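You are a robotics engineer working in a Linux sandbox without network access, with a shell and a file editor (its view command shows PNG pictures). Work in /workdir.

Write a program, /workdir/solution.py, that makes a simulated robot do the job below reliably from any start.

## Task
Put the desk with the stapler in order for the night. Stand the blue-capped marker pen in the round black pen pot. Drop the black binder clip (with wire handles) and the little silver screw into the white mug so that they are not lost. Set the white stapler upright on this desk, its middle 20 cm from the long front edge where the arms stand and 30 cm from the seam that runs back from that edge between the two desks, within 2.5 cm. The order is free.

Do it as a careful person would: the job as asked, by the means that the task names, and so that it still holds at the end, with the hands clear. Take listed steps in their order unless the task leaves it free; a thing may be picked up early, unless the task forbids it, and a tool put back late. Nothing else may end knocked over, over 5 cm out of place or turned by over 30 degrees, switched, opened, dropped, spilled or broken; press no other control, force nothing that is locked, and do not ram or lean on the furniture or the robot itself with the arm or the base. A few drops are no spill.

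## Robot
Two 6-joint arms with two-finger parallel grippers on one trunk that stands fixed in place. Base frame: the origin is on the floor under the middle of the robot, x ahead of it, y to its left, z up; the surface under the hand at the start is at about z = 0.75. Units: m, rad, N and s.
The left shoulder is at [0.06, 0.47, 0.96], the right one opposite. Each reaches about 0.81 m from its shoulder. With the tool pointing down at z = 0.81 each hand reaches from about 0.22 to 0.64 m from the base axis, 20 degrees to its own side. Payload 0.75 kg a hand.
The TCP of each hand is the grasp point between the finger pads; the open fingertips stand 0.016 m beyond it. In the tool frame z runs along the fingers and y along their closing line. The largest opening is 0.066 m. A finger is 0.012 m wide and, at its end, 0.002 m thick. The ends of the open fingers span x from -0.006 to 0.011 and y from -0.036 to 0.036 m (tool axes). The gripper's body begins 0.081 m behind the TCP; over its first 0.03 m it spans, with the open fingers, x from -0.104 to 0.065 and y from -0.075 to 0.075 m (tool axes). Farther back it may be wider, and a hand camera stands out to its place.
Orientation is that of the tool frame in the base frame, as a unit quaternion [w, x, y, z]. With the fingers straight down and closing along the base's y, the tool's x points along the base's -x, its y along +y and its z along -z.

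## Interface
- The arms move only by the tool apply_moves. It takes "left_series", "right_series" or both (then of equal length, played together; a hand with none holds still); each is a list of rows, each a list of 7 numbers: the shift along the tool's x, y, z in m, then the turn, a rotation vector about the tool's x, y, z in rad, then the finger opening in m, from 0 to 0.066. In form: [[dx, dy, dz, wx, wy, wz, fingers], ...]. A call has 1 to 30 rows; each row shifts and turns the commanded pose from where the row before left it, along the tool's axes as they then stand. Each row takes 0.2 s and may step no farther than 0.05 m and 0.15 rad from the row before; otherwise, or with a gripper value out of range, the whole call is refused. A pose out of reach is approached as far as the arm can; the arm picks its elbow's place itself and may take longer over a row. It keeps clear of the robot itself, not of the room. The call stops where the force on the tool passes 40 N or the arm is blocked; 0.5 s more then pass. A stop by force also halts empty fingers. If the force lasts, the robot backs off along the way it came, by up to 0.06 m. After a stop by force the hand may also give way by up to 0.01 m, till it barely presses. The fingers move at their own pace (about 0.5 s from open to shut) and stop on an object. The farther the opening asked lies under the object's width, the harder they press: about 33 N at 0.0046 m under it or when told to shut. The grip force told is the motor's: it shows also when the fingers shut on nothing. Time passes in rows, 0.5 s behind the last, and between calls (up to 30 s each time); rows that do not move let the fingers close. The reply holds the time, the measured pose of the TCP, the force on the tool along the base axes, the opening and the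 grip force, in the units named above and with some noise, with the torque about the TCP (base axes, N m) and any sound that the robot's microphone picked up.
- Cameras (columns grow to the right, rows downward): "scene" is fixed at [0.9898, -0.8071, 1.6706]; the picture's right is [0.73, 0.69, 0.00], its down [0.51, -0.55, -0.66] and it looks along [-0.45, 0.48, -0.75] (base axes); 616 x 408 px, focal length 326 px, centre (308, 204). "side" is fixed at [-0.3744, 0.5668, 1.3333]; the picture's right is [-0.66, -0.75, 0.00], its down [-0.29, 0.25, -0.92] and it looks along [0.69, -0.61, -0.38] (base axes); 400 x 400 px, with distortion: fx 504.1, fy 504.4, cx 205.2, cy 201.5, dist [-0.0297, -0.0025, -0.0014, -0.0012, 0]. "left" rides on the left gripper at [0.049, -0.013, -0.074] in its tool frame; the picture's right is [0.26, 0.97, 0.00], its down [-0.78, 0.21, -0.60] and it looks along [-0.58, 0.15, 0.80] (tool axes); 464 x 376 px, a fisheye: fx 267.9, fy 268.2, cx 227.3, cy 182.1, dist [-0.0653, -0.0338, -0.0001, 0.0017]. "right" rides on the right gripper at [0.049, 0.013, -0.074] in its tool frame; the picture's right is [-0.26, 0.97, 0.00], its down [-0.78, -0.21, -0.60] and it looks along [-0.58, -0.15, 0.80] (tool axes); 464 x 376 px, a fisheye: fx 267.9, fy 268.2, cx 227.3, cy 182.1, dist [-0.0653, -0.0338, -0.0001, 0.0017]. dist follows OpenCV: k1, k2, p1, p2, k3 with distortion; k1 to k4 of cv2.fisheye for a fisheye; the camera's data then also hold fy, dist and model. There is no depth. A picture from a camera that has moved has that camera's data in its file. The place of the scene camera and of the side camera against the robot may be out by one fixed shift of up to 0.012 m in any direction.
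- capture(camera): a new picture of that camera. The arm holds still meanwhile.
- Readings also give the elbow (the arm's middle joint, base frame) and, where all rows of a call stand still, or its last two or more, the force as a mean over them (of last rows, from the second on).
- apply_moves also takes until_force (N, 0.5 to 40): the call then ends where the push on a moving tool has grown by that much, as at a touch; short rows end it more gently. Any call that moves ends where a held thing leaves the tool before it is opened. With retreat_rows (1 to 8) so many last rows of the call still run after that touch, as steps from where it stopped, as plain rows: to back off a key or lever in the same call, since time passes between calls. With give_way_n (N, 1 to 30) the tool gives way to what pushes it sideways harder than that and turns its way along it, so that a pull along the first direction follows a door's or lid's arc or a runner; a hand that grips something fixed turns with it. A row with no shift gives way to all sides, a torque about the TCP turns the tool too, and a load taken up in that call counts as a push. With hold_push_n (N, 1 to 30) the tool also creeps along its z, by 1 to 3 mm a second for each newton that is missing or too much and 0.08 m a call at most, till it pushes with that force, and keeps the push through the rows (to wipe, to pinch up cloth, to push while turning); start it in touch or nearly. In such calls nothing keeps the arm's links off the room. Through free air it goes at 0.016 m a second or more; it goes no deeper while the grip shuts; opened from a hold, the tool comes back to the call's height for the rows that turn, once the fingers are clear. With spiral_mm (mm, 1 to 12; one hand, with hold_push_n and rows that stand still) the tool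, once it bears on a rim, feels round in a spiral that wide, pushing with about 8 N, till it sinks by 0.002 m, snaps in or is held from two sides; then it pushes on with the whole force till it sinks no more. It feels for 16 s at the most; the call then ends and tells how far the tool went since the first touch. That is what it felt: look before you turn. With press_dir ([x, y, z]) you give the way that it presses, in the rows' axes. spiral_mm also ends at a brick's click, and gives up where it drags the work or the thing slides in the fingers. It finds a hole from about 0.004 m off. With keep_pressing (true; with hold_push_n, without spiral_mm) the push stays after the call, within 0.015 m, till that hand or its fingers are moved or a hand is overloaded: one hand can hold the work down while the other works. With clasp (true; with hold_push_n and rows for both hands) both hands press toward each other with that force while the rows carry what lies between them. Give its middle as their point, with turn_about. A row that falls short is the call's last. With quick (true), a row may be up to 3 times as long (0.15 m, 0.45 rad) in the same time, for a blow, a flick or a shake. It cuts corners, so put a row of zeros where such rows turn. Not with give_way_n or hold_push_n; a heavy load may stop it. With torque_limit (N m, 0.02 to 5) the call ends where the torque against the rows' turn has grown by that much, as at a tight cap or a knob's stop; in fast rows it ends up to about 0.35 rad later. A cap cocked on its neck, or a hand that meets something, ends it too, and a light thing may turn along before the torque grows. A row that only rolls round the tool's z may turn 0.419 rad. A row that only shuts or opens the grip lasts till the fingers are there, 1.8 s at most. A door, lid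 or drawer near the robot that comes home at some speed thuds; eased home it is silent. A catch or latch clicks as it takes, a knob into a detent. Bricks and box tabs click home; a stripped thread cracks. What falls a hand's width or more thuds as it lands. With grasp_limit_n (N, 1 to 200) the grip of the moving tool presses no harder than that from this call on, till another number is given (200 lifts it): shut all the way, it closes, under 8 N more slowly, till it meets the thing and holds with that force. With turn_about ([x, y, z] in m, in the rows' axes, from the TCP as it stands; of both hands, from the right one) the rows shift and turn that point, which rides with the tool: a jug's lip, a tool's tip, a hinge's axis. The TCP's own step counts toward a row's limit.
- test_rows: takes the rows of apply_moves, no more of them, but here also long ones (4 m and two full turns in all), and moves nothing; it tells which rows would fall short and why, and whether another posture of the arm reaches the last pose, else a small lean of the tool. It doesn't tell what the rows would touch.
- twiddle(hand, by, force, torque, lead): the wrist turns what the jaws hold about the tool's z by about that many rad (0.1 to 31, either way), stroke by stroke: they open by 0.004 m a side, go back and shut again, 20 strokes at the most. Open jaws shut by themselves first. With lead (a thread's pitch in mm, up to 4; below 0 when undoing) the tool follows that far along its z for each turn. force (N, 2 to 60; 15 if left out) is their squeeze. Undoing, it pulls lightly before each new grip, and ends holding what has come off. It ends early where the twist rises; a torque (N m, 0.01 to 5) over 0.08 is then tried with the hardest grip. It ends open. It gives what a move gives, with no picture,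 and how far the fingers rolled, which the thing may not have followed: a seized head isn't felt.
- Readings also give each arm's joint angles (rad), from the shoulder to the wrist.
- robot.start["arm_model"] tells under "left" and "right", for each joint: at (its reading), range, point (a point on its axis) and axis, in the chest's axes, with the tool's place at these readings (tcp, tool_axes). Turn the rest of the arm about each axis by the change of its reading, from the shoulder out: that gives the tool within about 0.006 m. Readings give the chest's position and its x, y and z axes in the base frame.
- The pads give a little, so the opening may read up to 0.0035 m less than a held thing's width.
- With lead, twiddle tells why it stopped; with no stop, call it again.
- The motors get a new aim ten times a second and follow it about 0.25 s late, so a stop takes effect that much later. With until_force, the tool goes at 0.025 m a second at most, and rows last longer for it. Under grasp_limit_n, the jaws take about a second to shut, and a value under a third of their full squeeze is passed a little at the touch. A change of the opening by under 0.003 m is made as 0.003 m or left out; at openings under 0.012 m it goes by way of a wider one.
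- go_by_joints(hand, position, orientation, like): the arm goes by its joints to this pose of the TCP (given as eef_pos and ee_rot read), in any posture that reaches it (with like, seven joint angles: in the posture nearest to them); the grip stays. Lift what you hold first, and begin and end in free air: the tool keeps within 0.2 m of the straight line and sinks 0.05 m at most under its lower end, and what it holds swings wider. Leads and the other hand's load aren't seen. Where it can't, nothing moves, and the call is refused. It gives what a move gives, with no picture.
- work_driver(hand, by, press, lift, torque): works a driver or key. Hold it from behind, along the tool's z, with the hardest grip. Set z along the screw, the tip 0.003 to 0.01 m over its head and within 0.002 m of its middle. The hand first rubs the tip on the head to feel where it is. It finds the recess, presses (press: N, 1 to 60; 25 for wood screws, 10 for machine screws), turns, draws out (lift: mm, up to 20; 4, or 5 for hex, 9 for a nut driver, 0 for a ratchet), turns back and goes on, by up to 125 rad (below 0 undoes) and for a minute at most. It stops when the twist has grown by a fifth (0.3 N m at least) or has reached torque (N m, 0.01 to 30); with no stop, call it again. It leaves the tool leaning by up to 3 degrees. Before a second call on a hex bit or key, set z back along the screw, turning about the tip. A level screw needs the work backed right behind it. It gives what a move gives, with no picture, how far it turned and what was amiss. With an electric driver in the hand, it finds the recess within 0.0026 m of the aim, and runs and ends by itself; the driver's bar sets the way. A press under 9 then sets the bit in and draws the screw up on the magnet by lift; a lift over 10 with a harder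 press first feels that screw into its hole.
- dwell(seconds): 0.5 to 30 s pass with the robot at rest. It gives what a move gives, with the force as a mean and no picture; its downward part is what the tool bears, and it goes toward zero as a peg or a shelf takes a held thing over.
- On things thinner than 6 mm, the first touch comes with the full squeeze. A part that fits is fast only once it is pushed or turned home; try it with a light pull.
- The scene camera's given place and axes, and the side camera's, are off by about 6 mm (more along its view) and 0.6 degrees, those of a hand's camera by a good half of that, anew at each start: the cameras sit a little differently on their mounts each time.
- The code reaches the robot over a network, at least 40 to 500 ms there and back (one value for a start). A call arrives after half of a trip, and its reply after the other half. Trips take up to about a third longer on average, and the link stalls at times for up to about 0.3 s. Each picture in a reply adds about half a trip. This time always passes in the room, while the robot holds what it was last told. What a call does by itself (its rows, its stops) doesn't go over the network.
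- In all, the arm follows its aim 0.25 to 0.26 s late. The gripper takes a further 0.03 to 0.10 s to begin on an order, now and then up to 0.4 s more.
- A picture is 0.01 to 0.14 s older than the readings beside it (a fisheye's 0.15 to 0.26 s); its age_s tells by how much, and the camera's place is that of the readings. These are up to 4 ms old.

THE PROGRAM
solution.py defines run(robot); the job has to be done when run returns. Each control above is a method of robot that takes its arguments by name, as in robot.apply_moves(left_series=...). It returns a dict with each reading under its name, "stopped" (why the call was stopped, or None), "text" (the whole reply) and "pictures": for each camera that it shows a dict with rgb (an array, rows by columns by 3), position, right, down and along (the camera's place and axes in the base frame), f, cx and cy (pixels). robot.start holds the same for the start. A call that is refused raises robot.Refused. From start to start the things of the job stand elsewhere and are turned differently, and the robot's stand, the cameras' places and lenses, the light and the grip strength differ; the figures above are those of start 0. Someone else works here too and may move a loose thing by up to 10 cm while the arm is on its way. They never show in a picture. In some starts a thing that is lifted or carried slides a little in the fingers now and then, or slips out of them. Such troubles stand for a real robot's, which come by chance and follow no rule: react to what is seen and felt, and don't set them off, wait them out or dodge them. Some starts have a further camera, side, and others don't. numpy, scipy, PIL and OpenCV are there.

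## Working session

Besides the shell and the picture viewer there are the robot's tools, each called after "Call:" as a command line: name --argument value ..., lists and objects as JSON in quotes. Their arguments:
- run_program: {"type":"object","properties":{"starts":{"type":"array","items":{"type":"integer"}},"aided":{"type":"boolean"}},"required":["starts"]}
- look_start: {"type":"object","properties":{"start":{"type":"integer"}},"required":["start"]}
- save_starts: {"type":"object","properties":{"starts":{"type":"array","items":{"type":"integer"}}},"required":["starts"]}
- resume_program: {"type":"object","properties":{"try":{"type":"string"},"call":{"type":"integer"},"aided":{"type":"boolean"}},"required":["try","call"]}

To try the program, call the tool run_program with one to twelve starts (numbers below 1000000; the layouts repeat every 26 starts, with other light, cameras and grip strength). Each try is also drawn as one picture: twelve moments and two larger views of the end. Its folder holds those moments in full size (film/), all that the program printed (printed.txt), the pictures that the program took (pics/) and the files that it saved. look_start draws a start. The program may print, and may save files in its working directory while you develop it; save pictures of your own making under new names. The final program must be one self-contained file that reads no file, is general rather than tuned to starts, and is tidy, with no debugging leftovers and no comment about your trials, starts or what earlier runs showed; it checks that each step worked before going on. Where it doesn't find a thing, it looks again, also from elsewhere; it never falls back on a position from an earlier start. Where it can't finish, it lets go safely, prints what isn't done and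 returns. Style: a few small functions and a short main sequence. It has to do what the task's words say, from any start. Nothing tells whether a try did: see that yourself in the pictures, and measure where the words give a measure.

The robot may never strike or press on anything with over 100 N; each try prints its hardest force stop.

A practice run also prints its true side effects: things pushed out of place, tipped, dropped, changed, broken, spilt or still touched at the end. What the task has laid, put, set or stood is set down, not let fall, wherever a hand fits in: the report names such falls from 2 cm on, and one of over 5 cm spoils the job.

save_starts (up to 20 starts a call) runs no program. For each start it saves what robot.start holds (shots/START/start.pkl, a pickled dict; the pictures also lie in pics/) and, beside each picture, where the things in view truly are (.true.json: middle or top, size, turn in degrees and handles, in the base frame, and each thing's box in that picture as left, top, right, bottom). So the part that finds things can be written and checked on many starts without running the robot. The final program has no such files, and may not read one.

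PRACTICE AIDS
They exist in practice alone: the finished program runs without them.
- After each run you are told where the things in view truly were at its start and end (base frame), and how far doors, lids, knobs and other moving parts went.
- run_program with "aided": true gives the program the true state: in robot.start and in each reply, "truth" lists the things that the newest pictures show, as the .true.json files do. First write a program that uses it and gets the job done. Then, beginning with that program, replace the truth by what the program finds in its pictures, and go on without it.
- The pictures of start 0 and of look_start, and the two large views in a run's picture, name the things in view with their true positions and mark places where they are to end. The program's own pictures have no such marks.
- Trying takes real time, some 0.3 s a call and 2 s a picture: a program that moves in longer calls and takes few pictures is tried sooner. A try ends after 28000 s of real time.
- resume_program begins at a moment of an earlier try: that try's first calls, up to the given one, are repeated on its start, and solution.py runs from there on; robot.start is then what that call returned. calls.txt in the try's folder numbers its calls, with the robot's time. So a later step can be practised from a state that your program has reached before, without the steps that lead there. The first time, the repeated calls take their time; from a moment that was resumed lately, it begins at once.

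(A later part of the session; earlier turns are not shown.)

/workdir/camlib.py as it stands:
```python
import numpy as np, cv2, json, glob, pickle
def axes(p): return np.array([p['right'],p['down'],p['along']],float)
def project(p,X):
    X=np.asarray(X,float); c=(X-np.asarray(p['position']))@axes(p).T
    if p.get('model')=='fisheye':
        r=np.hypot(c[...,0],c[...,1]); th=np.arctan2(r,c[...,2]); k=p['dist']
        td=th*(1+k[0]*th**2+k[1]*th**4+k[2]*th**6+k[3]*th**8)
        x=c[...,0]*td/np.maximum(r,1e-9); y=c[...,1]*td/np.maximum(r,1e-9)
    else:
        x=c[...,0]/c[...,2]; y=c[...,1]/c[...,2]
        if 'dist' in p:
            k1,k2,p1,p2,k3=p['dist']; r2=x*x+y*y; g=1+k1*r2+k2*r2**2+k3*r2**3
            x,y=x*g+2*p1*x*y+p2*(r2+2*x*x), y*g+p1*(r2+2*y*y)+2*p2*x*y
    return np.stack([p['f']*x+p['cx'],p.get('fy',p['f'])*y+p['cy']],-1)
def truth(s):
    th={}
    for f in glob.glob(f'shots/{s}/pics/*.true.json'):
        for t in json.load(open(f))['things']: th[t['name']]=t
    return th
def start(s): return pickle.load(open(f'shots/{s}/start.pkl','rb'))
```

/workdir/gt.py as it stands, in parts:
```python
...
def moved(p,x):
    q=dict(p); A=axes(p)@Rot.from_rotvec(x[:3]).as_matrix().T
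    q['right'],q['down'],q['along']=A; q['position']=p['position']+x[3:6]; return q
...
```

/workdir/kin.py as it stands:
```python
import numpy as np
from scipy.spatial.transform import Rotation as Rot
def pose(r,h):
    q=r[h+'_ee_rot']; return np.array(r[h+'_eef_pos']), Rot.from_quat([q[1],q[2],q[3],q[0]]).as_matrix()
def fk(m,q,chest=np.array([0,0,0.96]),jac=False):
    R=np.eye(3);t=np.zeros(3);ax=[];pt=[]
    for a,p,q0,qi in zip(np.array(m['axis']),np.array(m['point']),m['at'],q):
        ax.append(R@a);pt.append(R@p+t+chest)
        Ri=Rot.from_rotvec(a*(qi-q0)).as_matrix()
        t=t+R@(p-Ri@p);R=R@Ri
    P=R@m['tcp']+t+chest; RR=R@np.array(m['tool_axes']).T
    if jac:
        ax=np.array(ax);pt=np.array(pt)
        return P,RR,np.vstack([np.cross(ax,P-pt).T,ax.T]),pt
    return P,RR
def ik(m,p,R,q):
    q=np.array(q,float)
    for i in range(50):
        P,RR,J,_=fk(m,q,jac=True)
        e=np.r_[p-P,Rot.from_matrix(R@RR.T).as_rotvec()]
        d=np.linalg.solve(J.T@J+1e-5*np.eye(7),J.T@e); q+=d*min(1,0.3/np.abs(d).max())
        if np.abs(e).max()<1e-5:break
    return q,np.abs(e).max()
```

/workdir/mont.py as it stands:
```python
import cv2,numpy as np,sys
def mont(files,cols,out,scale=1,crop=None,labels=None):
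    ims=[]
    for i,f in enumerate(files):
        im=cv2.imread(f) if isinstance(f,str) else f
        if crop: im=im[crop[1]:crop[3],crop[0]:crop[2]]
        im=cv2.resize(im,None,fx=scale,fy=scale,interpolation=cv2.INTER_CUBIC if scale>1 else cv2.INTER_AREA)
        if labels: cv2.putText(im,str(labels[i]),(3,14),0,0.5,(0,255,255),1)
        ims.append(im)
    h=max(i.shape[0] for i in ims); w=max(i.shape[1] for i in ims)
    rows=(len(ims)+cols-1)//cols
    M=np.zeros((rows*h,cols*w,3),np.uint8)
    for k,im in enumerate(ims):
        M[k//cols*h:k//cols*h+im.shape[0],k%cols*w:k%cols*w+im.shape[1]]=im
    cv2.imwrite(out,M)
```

View /workdir/v/a.png

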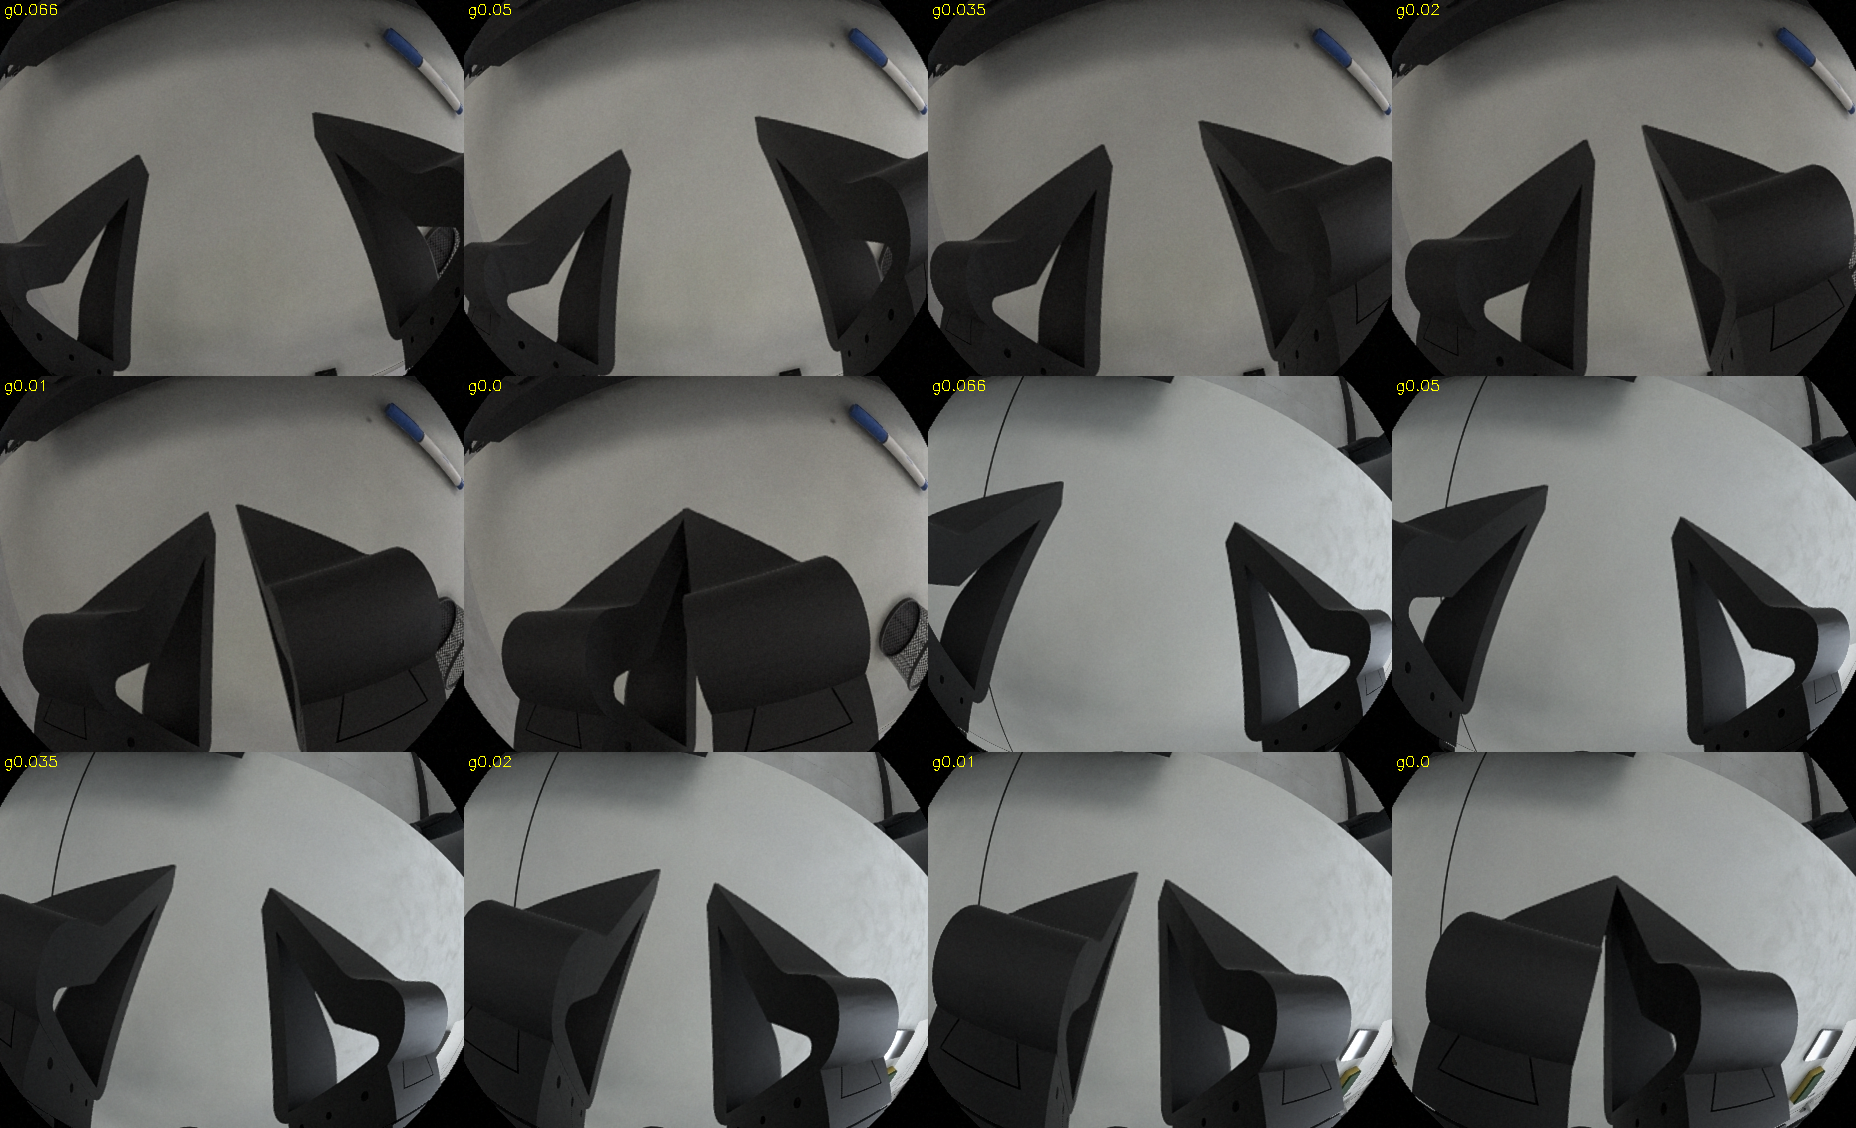

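View /workdir/v/b.png

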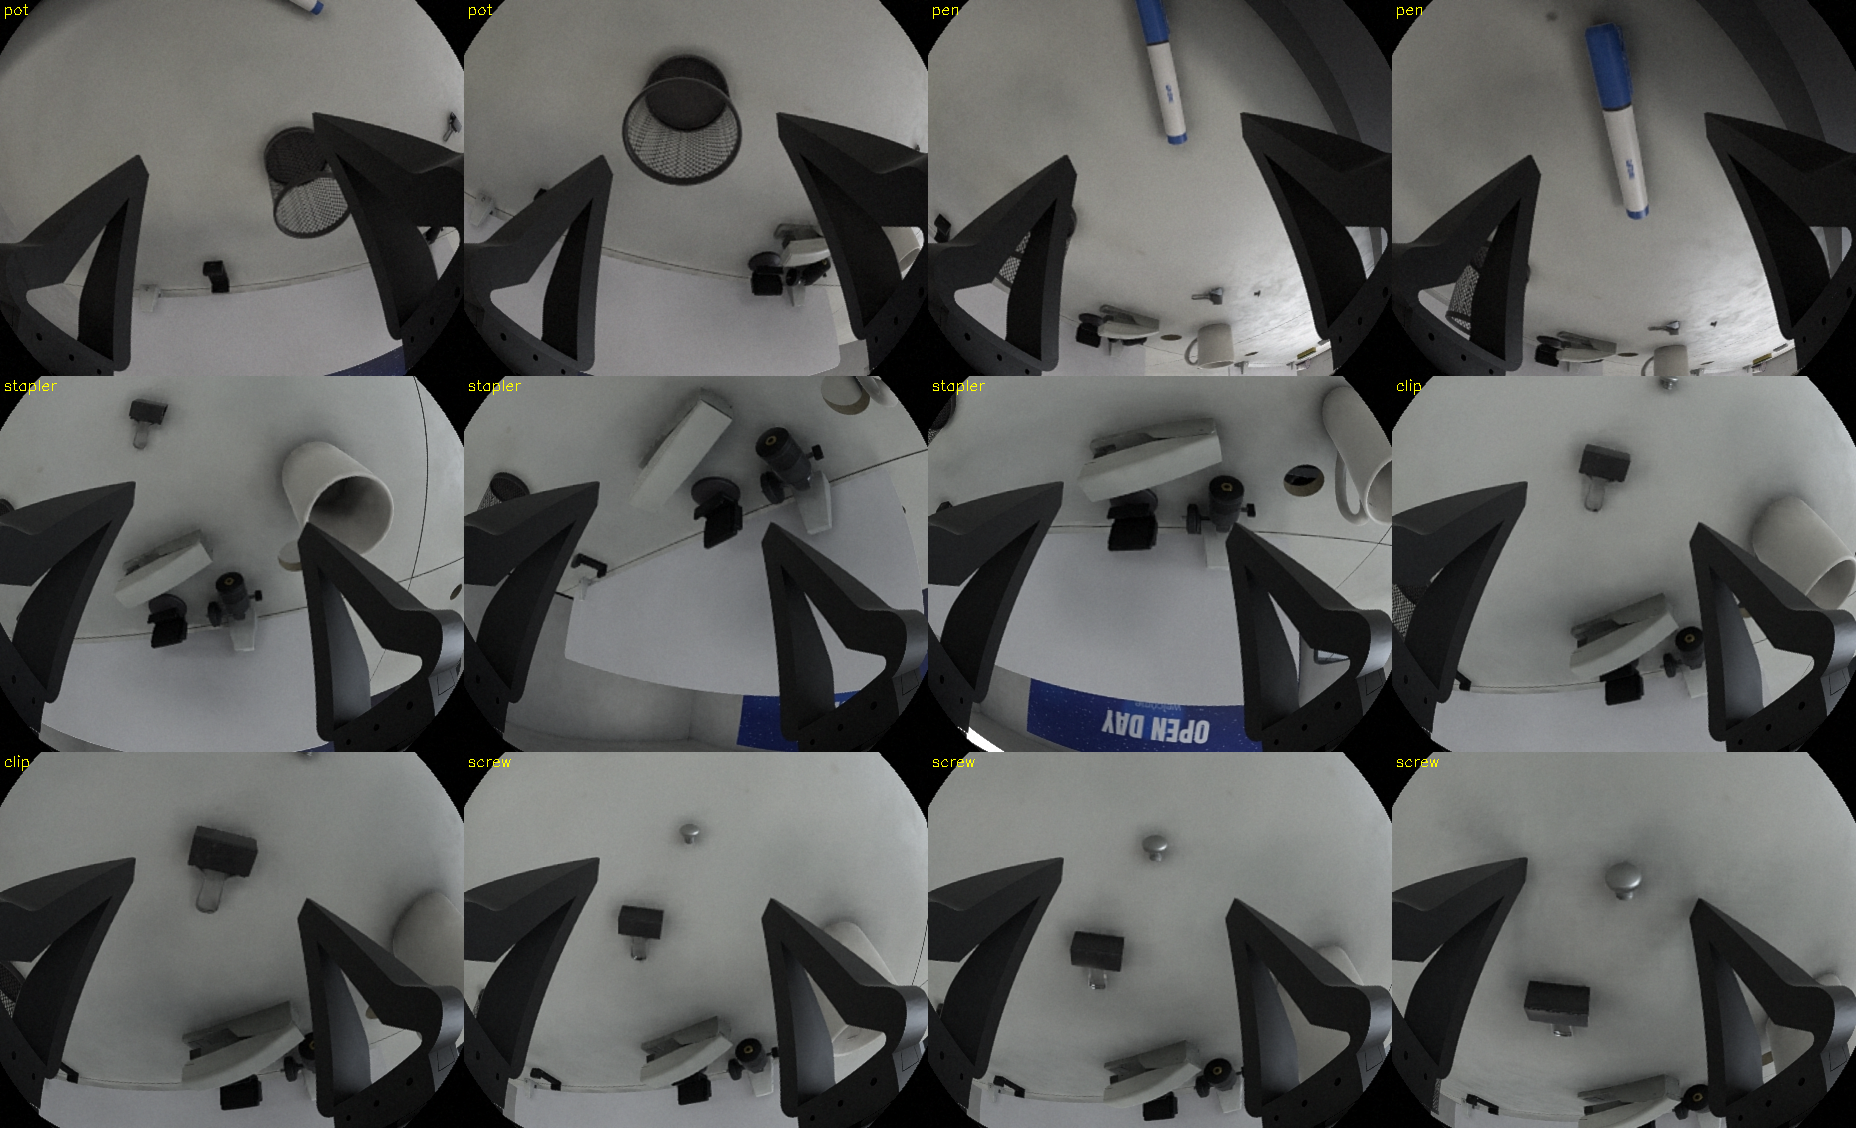

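```bash
cd /workdir; cat >> camlib.py <<'E'
def ray(p,u):
    u=np.asarray(u,float).reshape(-1,1,2); K=np.array([[p['f'],0,p['cx']],[0,p.get('fy',p['f']),p['cy']],[0,0,1]])
    if p.get('model')=='fisheye': n=cv2.fisheye.undistortPoints(u,K,np.array(p['dist']))
    else: n=cv2.undistortPoints(u,K,np.array(p.get('dist',[0,0,0,0.])))
    d=np.c_[n[:,0],np.ones(len(n))]@axes(p); return d/np.linalg.norm(d,axis=1)[:,None]
def onplane(p,u,z):
    d=ray(p,u); return p['position']+d*((z-p['position'][2])/d[:,2])[:,None]
def tri(O,D):
    A=sum(np.eye(3)-np.outer(d,d) for d in D); b=sum((np.eye(3)-np.outer(d,d))@o for o,d in zip(O,D)); return np.linalg.solve(A,b)
E
python3 -c "
from mont import *
from camlib import *
from kin import *
import pickle
np.set_printoptions(suppress=True)
st,L=pickle.load(open('runs/004_start1/log.pkl','rb'))
def T(pts,sg):
    O=[];D=[]
    for i,u in pts:
        l=L[i];p=l['c']['pictures'][l['h']];P,R=pose(l['r'],l['h']);g=l['r'][l['h']+'_grip_width']
        O.append(R.T@(p['position']-P)-np.array([0,sg*g/2,0]));D.append(R.T@ray(p,u)[0])
    return (tri(O,D)*1e3).round(1)
print('tipA -y',T([(0,(138,155)),(2,(175,145)),(4,(209,136))],-1))
print('tipB -y',T([(0,(149,175)),(2,(184,165)),(4,(215,157))],-1))
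print('tipA +y',T([(0,(313,113)),(2,(271,121)),(4,(237,128))],1))
print('base in -y',T([(0,(130,362)),(2,(172,366)),(4,(211,370))],-1))
print('base in +y',T([(0,(393,335)),(2,(343,355))],1))
print('knuckle -y',T([(2,(3,268)),(3,(13,272)),(4,(24,276)),(5,(38,280))],-1))
print('knuckle top -y',T([(2,(20,241)),(3,(30,239)),(4,(44,238)),(5,(60,237))],-1))
print('knuckle +y',T([(3,(421,165)),(4,(398,172)),(5,(362,180))],1))
print('outer kink +y',T([(2,(425,165)),(3,(398,172)),(4,(368,178)),(5,(336,187))],1))
print('L tipA -y',T([(10,(135,106)),(12,(176,114)),(14,(210,120))],-1))
print('L tipA +y',T([(10,(306,147)),(12,(271,136)),(14,(239,128))],1))
print('L tipB +y',T([(10,(298,166)),(12,(262,157)),(14,(231,148))],1))
I=[l['c']['pictures'][l['h']]['rgb'][...,::-1].copy() for l in L]
g=lambda a:np.clip(a*1.5,0,255).astype(np.uint8)
mont([g(I[16][120:270,90:290]),g(I[17][0:150,130:330]),g(I[18][10:160,130:330]),g(I[20][40:190,120:320]),g(I[23][80:230,120:320]),g(I[23][200:350,80:280])],3,'v/a.png',3)
"
```

```text
tipA -y [10.8  1.5  8.1]
tipB -y [ 0.1  0.6 11.1]
tipA +y [ 8.9  1.1 12.7]
base in -y [-23.8  -5.8 -57.9]
base in +y [-21.6   7.4 -60.6]
knuckle -y [ 27.9 -23.6 -58.9]
knuckle top -y [ 27.  -23.7 -48.8]
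knuckle +y [ 27.9  24.9 -50.3]
outer kink +y [ 23.8  22.8 -45.7]
L tipA -y [10.4 -4.8 13.4]
L tipA +y [ 8.5 -3.4 17. ]
L tipB +y [ 0.7 -4.6 14.1]
```

View /workdir/v/a.png

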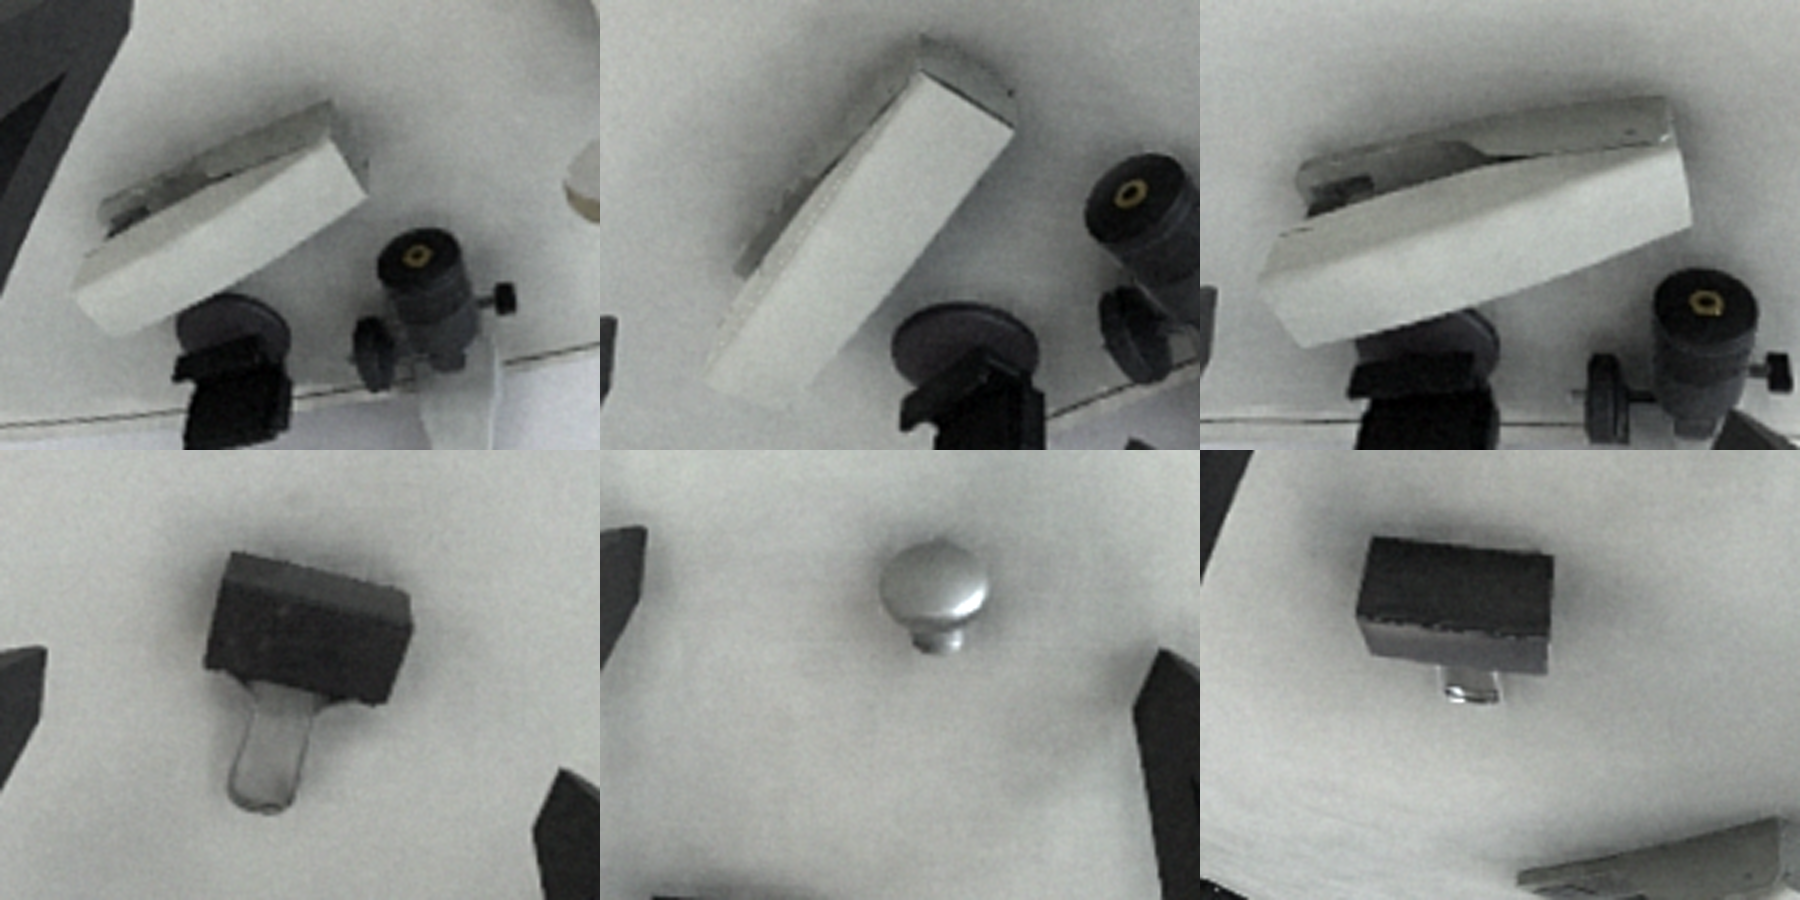

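```bash
cd /workdir; python3 -c "
from camlib import *
from kin import *
from gt import moved
import pickle
np.set_printoptions(suppress=True,precision=3)
S={s:start(s)['pictures'] for s in range(13)}
def T(obs): return tri([S[s][c]['position'] for s,c,u in obs],[ray(S[s][c],u)[0] for s,c,u in obs])
print('plate top +y',T([(4,'scene',(515,115)),(7,'scene',(498,297)),(5,'scene',(507,302)),(10,'scene',(564,324))]))
print('plate bot +y',T([(4,'scene',(510,131)),(7,'scene',(500,314)),(5,'scene',(509,319)),(10,'scene',(567,347))]))
print('plate top -y',T([(4,'scene',(114,150)),(0,'scene',(176,206)),(3,'scene',(141,221)),(1,'scene',(139,224))]))
def onx(s,c,u,x): p=S[s][c];d=ray(p,u)[0];return p['position']+d*(x-p['position'][0])/d[0]
print('partition s4 (seam .5)',onx(4,'scene',(109,312),.75),onx(4,'scene',(512,273),.75))
print('partition s0 (seam .4)',onx(0,'scene',(284,285),.70),onx(0,'scene',(445,137),.70))
print('partition side0',onx(0,'side',(245,115),.70),onx(0,'side',(100,150),.70))
st,L=pickle.load(open('runs/004_start1/log.pkl','rb'))
P={i:moved(L[i]['c']['pictures']['left'],np.r_[np.radians([0.5,-0.8,1.5]),0.007,-0.003,-0.005]) for i in (16,17,18)}
a=np.radians(-81);Rz=np.array([[np.cos(a),np.sin(a),0],[-np.sin(a),np.cos(a),0],[0,0,1]])
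for n,u in dict(rearN=[(200,166.7),(237.3,24),(289.3,60)],rearF=[(211.7,185),(267.7,42.3),(293.3,85)],frontN=[(115,216.7),(165.7,127.7),(152.7,110)],frontF=[(126.7,231.7),(188,137),(164.3,125.7)],baseRearN=[(199.5,153),(237.5,12),(285,42)]).items():
    X=tri([P[i]['position'] for i in P],[ray(P[i],v)[0] for i,v in zip(P,u)]); print(n,Rz@(X-[0.617,0.092,0.75]))
from mont import *
def rect(p,c,ax,w,h,res):
    g=np.stack(np.meshgrid(np.arange(-w,w,res),np.arange(h,-0.01,-res)),-1); X=np.array(c)+g[...,:1]*ax+g[...,1:]*[0,0,1]
    u=project(p,X).astype(np.float32); im=cv2.remap(p['rgb'][...,::-1].copy(),u[...,0],u[...,1],cv2.INTER_CUBIC); im=np.clip(im*1.6,0,255).astype(np.uint8)
    im[::20,::2]=(0,0,255); im[::2,::20]=(0,0,255); return im
ims=[rect(moved(L[i]['c']['pictures']['left'],np.r_[np.radians([0.5,-0.8,1.5]),0.005,-0.003,-0.0]),np.array([0.617,0.092,0.75])-0.015*Rz[1],Rz[0],0.08,0.08,0.0005) for i in (19,20,22,23)]
mont(ims,2,'v/a.png',2)
"
```

```text
plate top +y [0.202 0.592 0.855]
plate bot +y [0.19  0.603 0.796]
plate top -y [ 0.18  -0.593  0.845]
partition s4 (seam .5) [ 0.75  -0.489  0.974] [0.75  0.323 0.942]
partition s0 (seam .4) [ 0.7   -0.581  0.969] [0.7   0.209 0.962]
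partition side0 [ 0.7   -0.541  0.988] [ 0.7   -0.031  0.976]
rearN [-0.061 -0.013  0.027]
rearF [-0.062  0.013  0.026]
frontN [ 0.043 -0.01   0.061]
frontF [0.044 0.014 0.059]
baseRearN [-0.059 -0.015  0.003]
```

View /workdir/v/a.png

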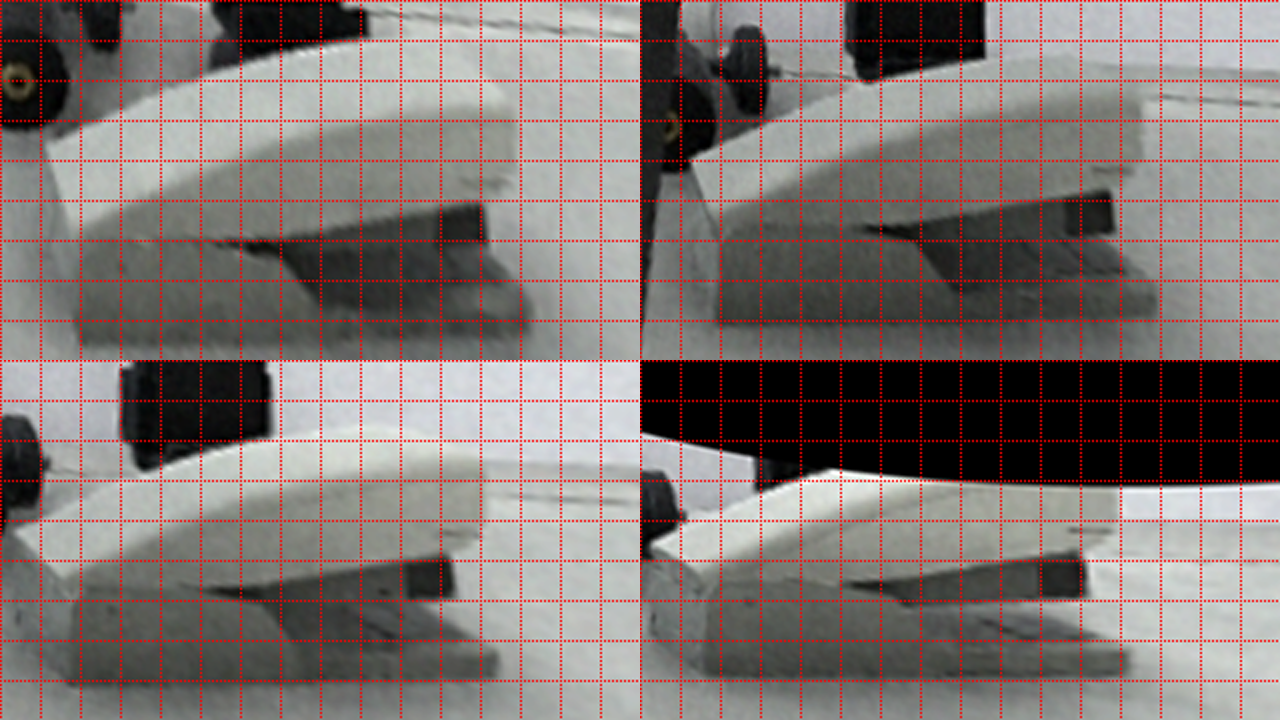

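```bash
cd /workdir; cat > k2.py <<'E'
import numpy as np
from scipy.spatial.transform import Rotation as Rot
def turn(axes,*angles):
    return Rot.from_euler(axes,np.stack(np.broadcast_arrays(*angles),-1)).as_matrix()
class Kin:
    def __init__(s,start,name):
        m=start['arm_model'][name]; pt=np.array(m['point']); s.sign=np.sign(m['axis'][0][2])
        s.sh=pt[1]+start['chest position']; s.lim=np.array(m['range'])[[0,1,3,4,5,6]]
        s.L=[np.linalg.norm(a-b) for a,b in ((pt[3],pt[1]),(pt[5],pt[3]),(np.array(m['tcp']),pt[5]))]
        s.a=0.1974; s.flip=np.array([s.sign,1,1,s.sign,1,s.sign])
    def fk(s,q):
        q=np.moveaxis(q*s.flip,-1,0)
        el=s.sh+s.L[0]*turn('ZY',q[0],q[1]+s.a)[...,2]; F=turn('ZY',q[0],q[1]+q[2]); w=el+s.L[1]*F[...,2]
        R=F@turn('ZYZ',*q[3:]); return w+s.L[2]*R[...,2],R,el,w
    def ik(s,p,R,near):
        w=p-s.L[2]*R[:,2]-s.sh; d=np.linalg.norm(w)
        if d>s.L[0]+s.L[1]-0.008: return None
        bend=np.arccos((d*d-s.L[0]**2-s.L[1]**2)/(2*s.L[0]*s.L[1]))
        up=np.arctan2(np.hypot(w[0],w[1]),w[2])-np.arctan2(s.L[1]*np.sin(bend),s.L[0]+s.L[1]*np.cos(bend))
        az=np.arctan2(w[1],w[0]); e=Rot.from_matrix(turn('ZY',az,up+bend).T@R).as_euler('ZYZ')
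        out=[]
        for e2 in (e,[e[0]+np.pi,-e[1],e[2]+np.pi]):
            q=np.r_[az,up-s.a,bend+s.a,(np.array(e2)+np.pi)%(2*np.pi)-np.pi]*s.flip
            if np.all((q>s.lim[:,0]+0.05)&(q<s.lim[:,1]-0.05)): out.append(q)
        return min(out,key=lambda q:np.abs(q-near).sum()) if out else None
E
cat > solution.py <<'E'
import sys; sys.path.insert(0,'/workdir')
from k2 import *
from kin import pose
import pickle,time
np.set_printoptions(suppress=True,linewidth=200,precision=3)
def run(robot):
    st=robot.start; LOG=[]; T={t['name']:t for t in st['truth']}
    rng=np.random.default_rng(int(abs(st['pictures']['scene']['position'][0])*1e4))
    back=T['front right desk']['top'][0]+0.31 if 'front right desk' in T else 0.7
    def go(h,K,q):
        p,R,_,_=K.fk(q); x,y,z,w=Rot.from_matrix(R).as_quat()
        return robot.go_by_joints(hand=h,position=p.tolist(),orientation=[w,x,y,z],like=np.insert(q,2,0).tolist())
    KK={h:Kin(st,h) for h in ('left','right')}
    park=np.array([0.0,-0.5,1.8,0,1.75,0])
    go('right',KK['right'],park)
    for h,n in (('left',30),('right',14)):
        K=KK[h]; q=np.delete(st[h+'_joint angles'],2); k=0
        while k<n:
            aim=np.array([rng.uniform(0.28,back-0.1),rng.uniform(0.05,0.45) if h=='left' else rng.uniform(-0.25,0.15),0.75])
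            yaw=rng.uniform(-np.pi,np.pi); R=turn('ZYX',yaw,rng.uniform(-0.5,0.5),rng.uniform(-0.3,0.3))@np.diag([-1.,1,-1])
            p=aim-R@np.array([-0.34,0,0.94])*rng.uniform(0.25,0.5)-R@[0.049,0,-0.074]
            if p[2]<0.97 or p[0]>back-0.17 or p[0]<0.25: continue
            q1=K.ik(p,R,q)
            if q1 is None or abs(q1[3])>1.2: continue
            P=K.fk(np.linspace(q,q1,20))[0]
            if P[:,2].min()<0.95 or P[:,0].max()>back-0.15: continue
            t=time.time()
            try: r=go(h,K,q1)
            except robot.Refused as e: print('refused',e,q,q1); continue
            c=robot.capture(camera=h); LOG.append(dict(h=h,r=r,c=c,q=q1)); k+=1
            print(h,round(time.time()-t,1),r['clock'],r['stopped'],q1,np.delete(r[h+'_joint angles'],2)-q1); q=q1
        go(h,K,park)
    pickle.dump((st,LOG),open('log.pkl','wb'))
    print('\n'*30+'.'*1500)
E
python3 -c "
from k2 import *
from camlib import start
from kin import pose
st=start(0)
for h in ('left','right'):
    K=Kin(st,h); q=np.delete(st['arm_model'][h]['at'],2); p,R,_,_=K.fk(q); print(K.L,p-pose(st,h)[0],np.abs(R-pose(st,h)[1]).max(),K.ik(p,R,q)-q, K.fk(np.array([0.0,-0.5,1.8,0,1.75,0]))[0])
"; sed -i "s/^    print('\\\\n'\*30.*//" solution.py; tail -3 solution.py
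```

```text
[np.float64(0.30588157839268454), np.float64(0.2999485455874057), np.float64(0.19971827657978625)] [ 0.00034441 -0.0001386  -0.00020657] 0.0011139911902425075 [ 0.00000000e+00  2.77555756e-16  0.00000000e+00  1.46042033e-16
 -6.66133815e-16  3.33066907e-16] [0.27623138 0.4701     1.13323858]
[np.float64(0.3058743205958944), np.float64(0.3000272654276607), np.float64(0.19971642396157607)] [ 0.00018968  0.00024803 -0.00011707] 0.002223727571194675 [-2.22044605e-16  1.11022302e-16 -6.66133815e-16 -1.46042033e-16
  0.00000000e+00  0.00000000e+00] [ 0.27630923 -0.4699      1.13325456]
        go(h,K,park)
    pickle.dump((st,LOG),open('log.pkl','wb'))
```

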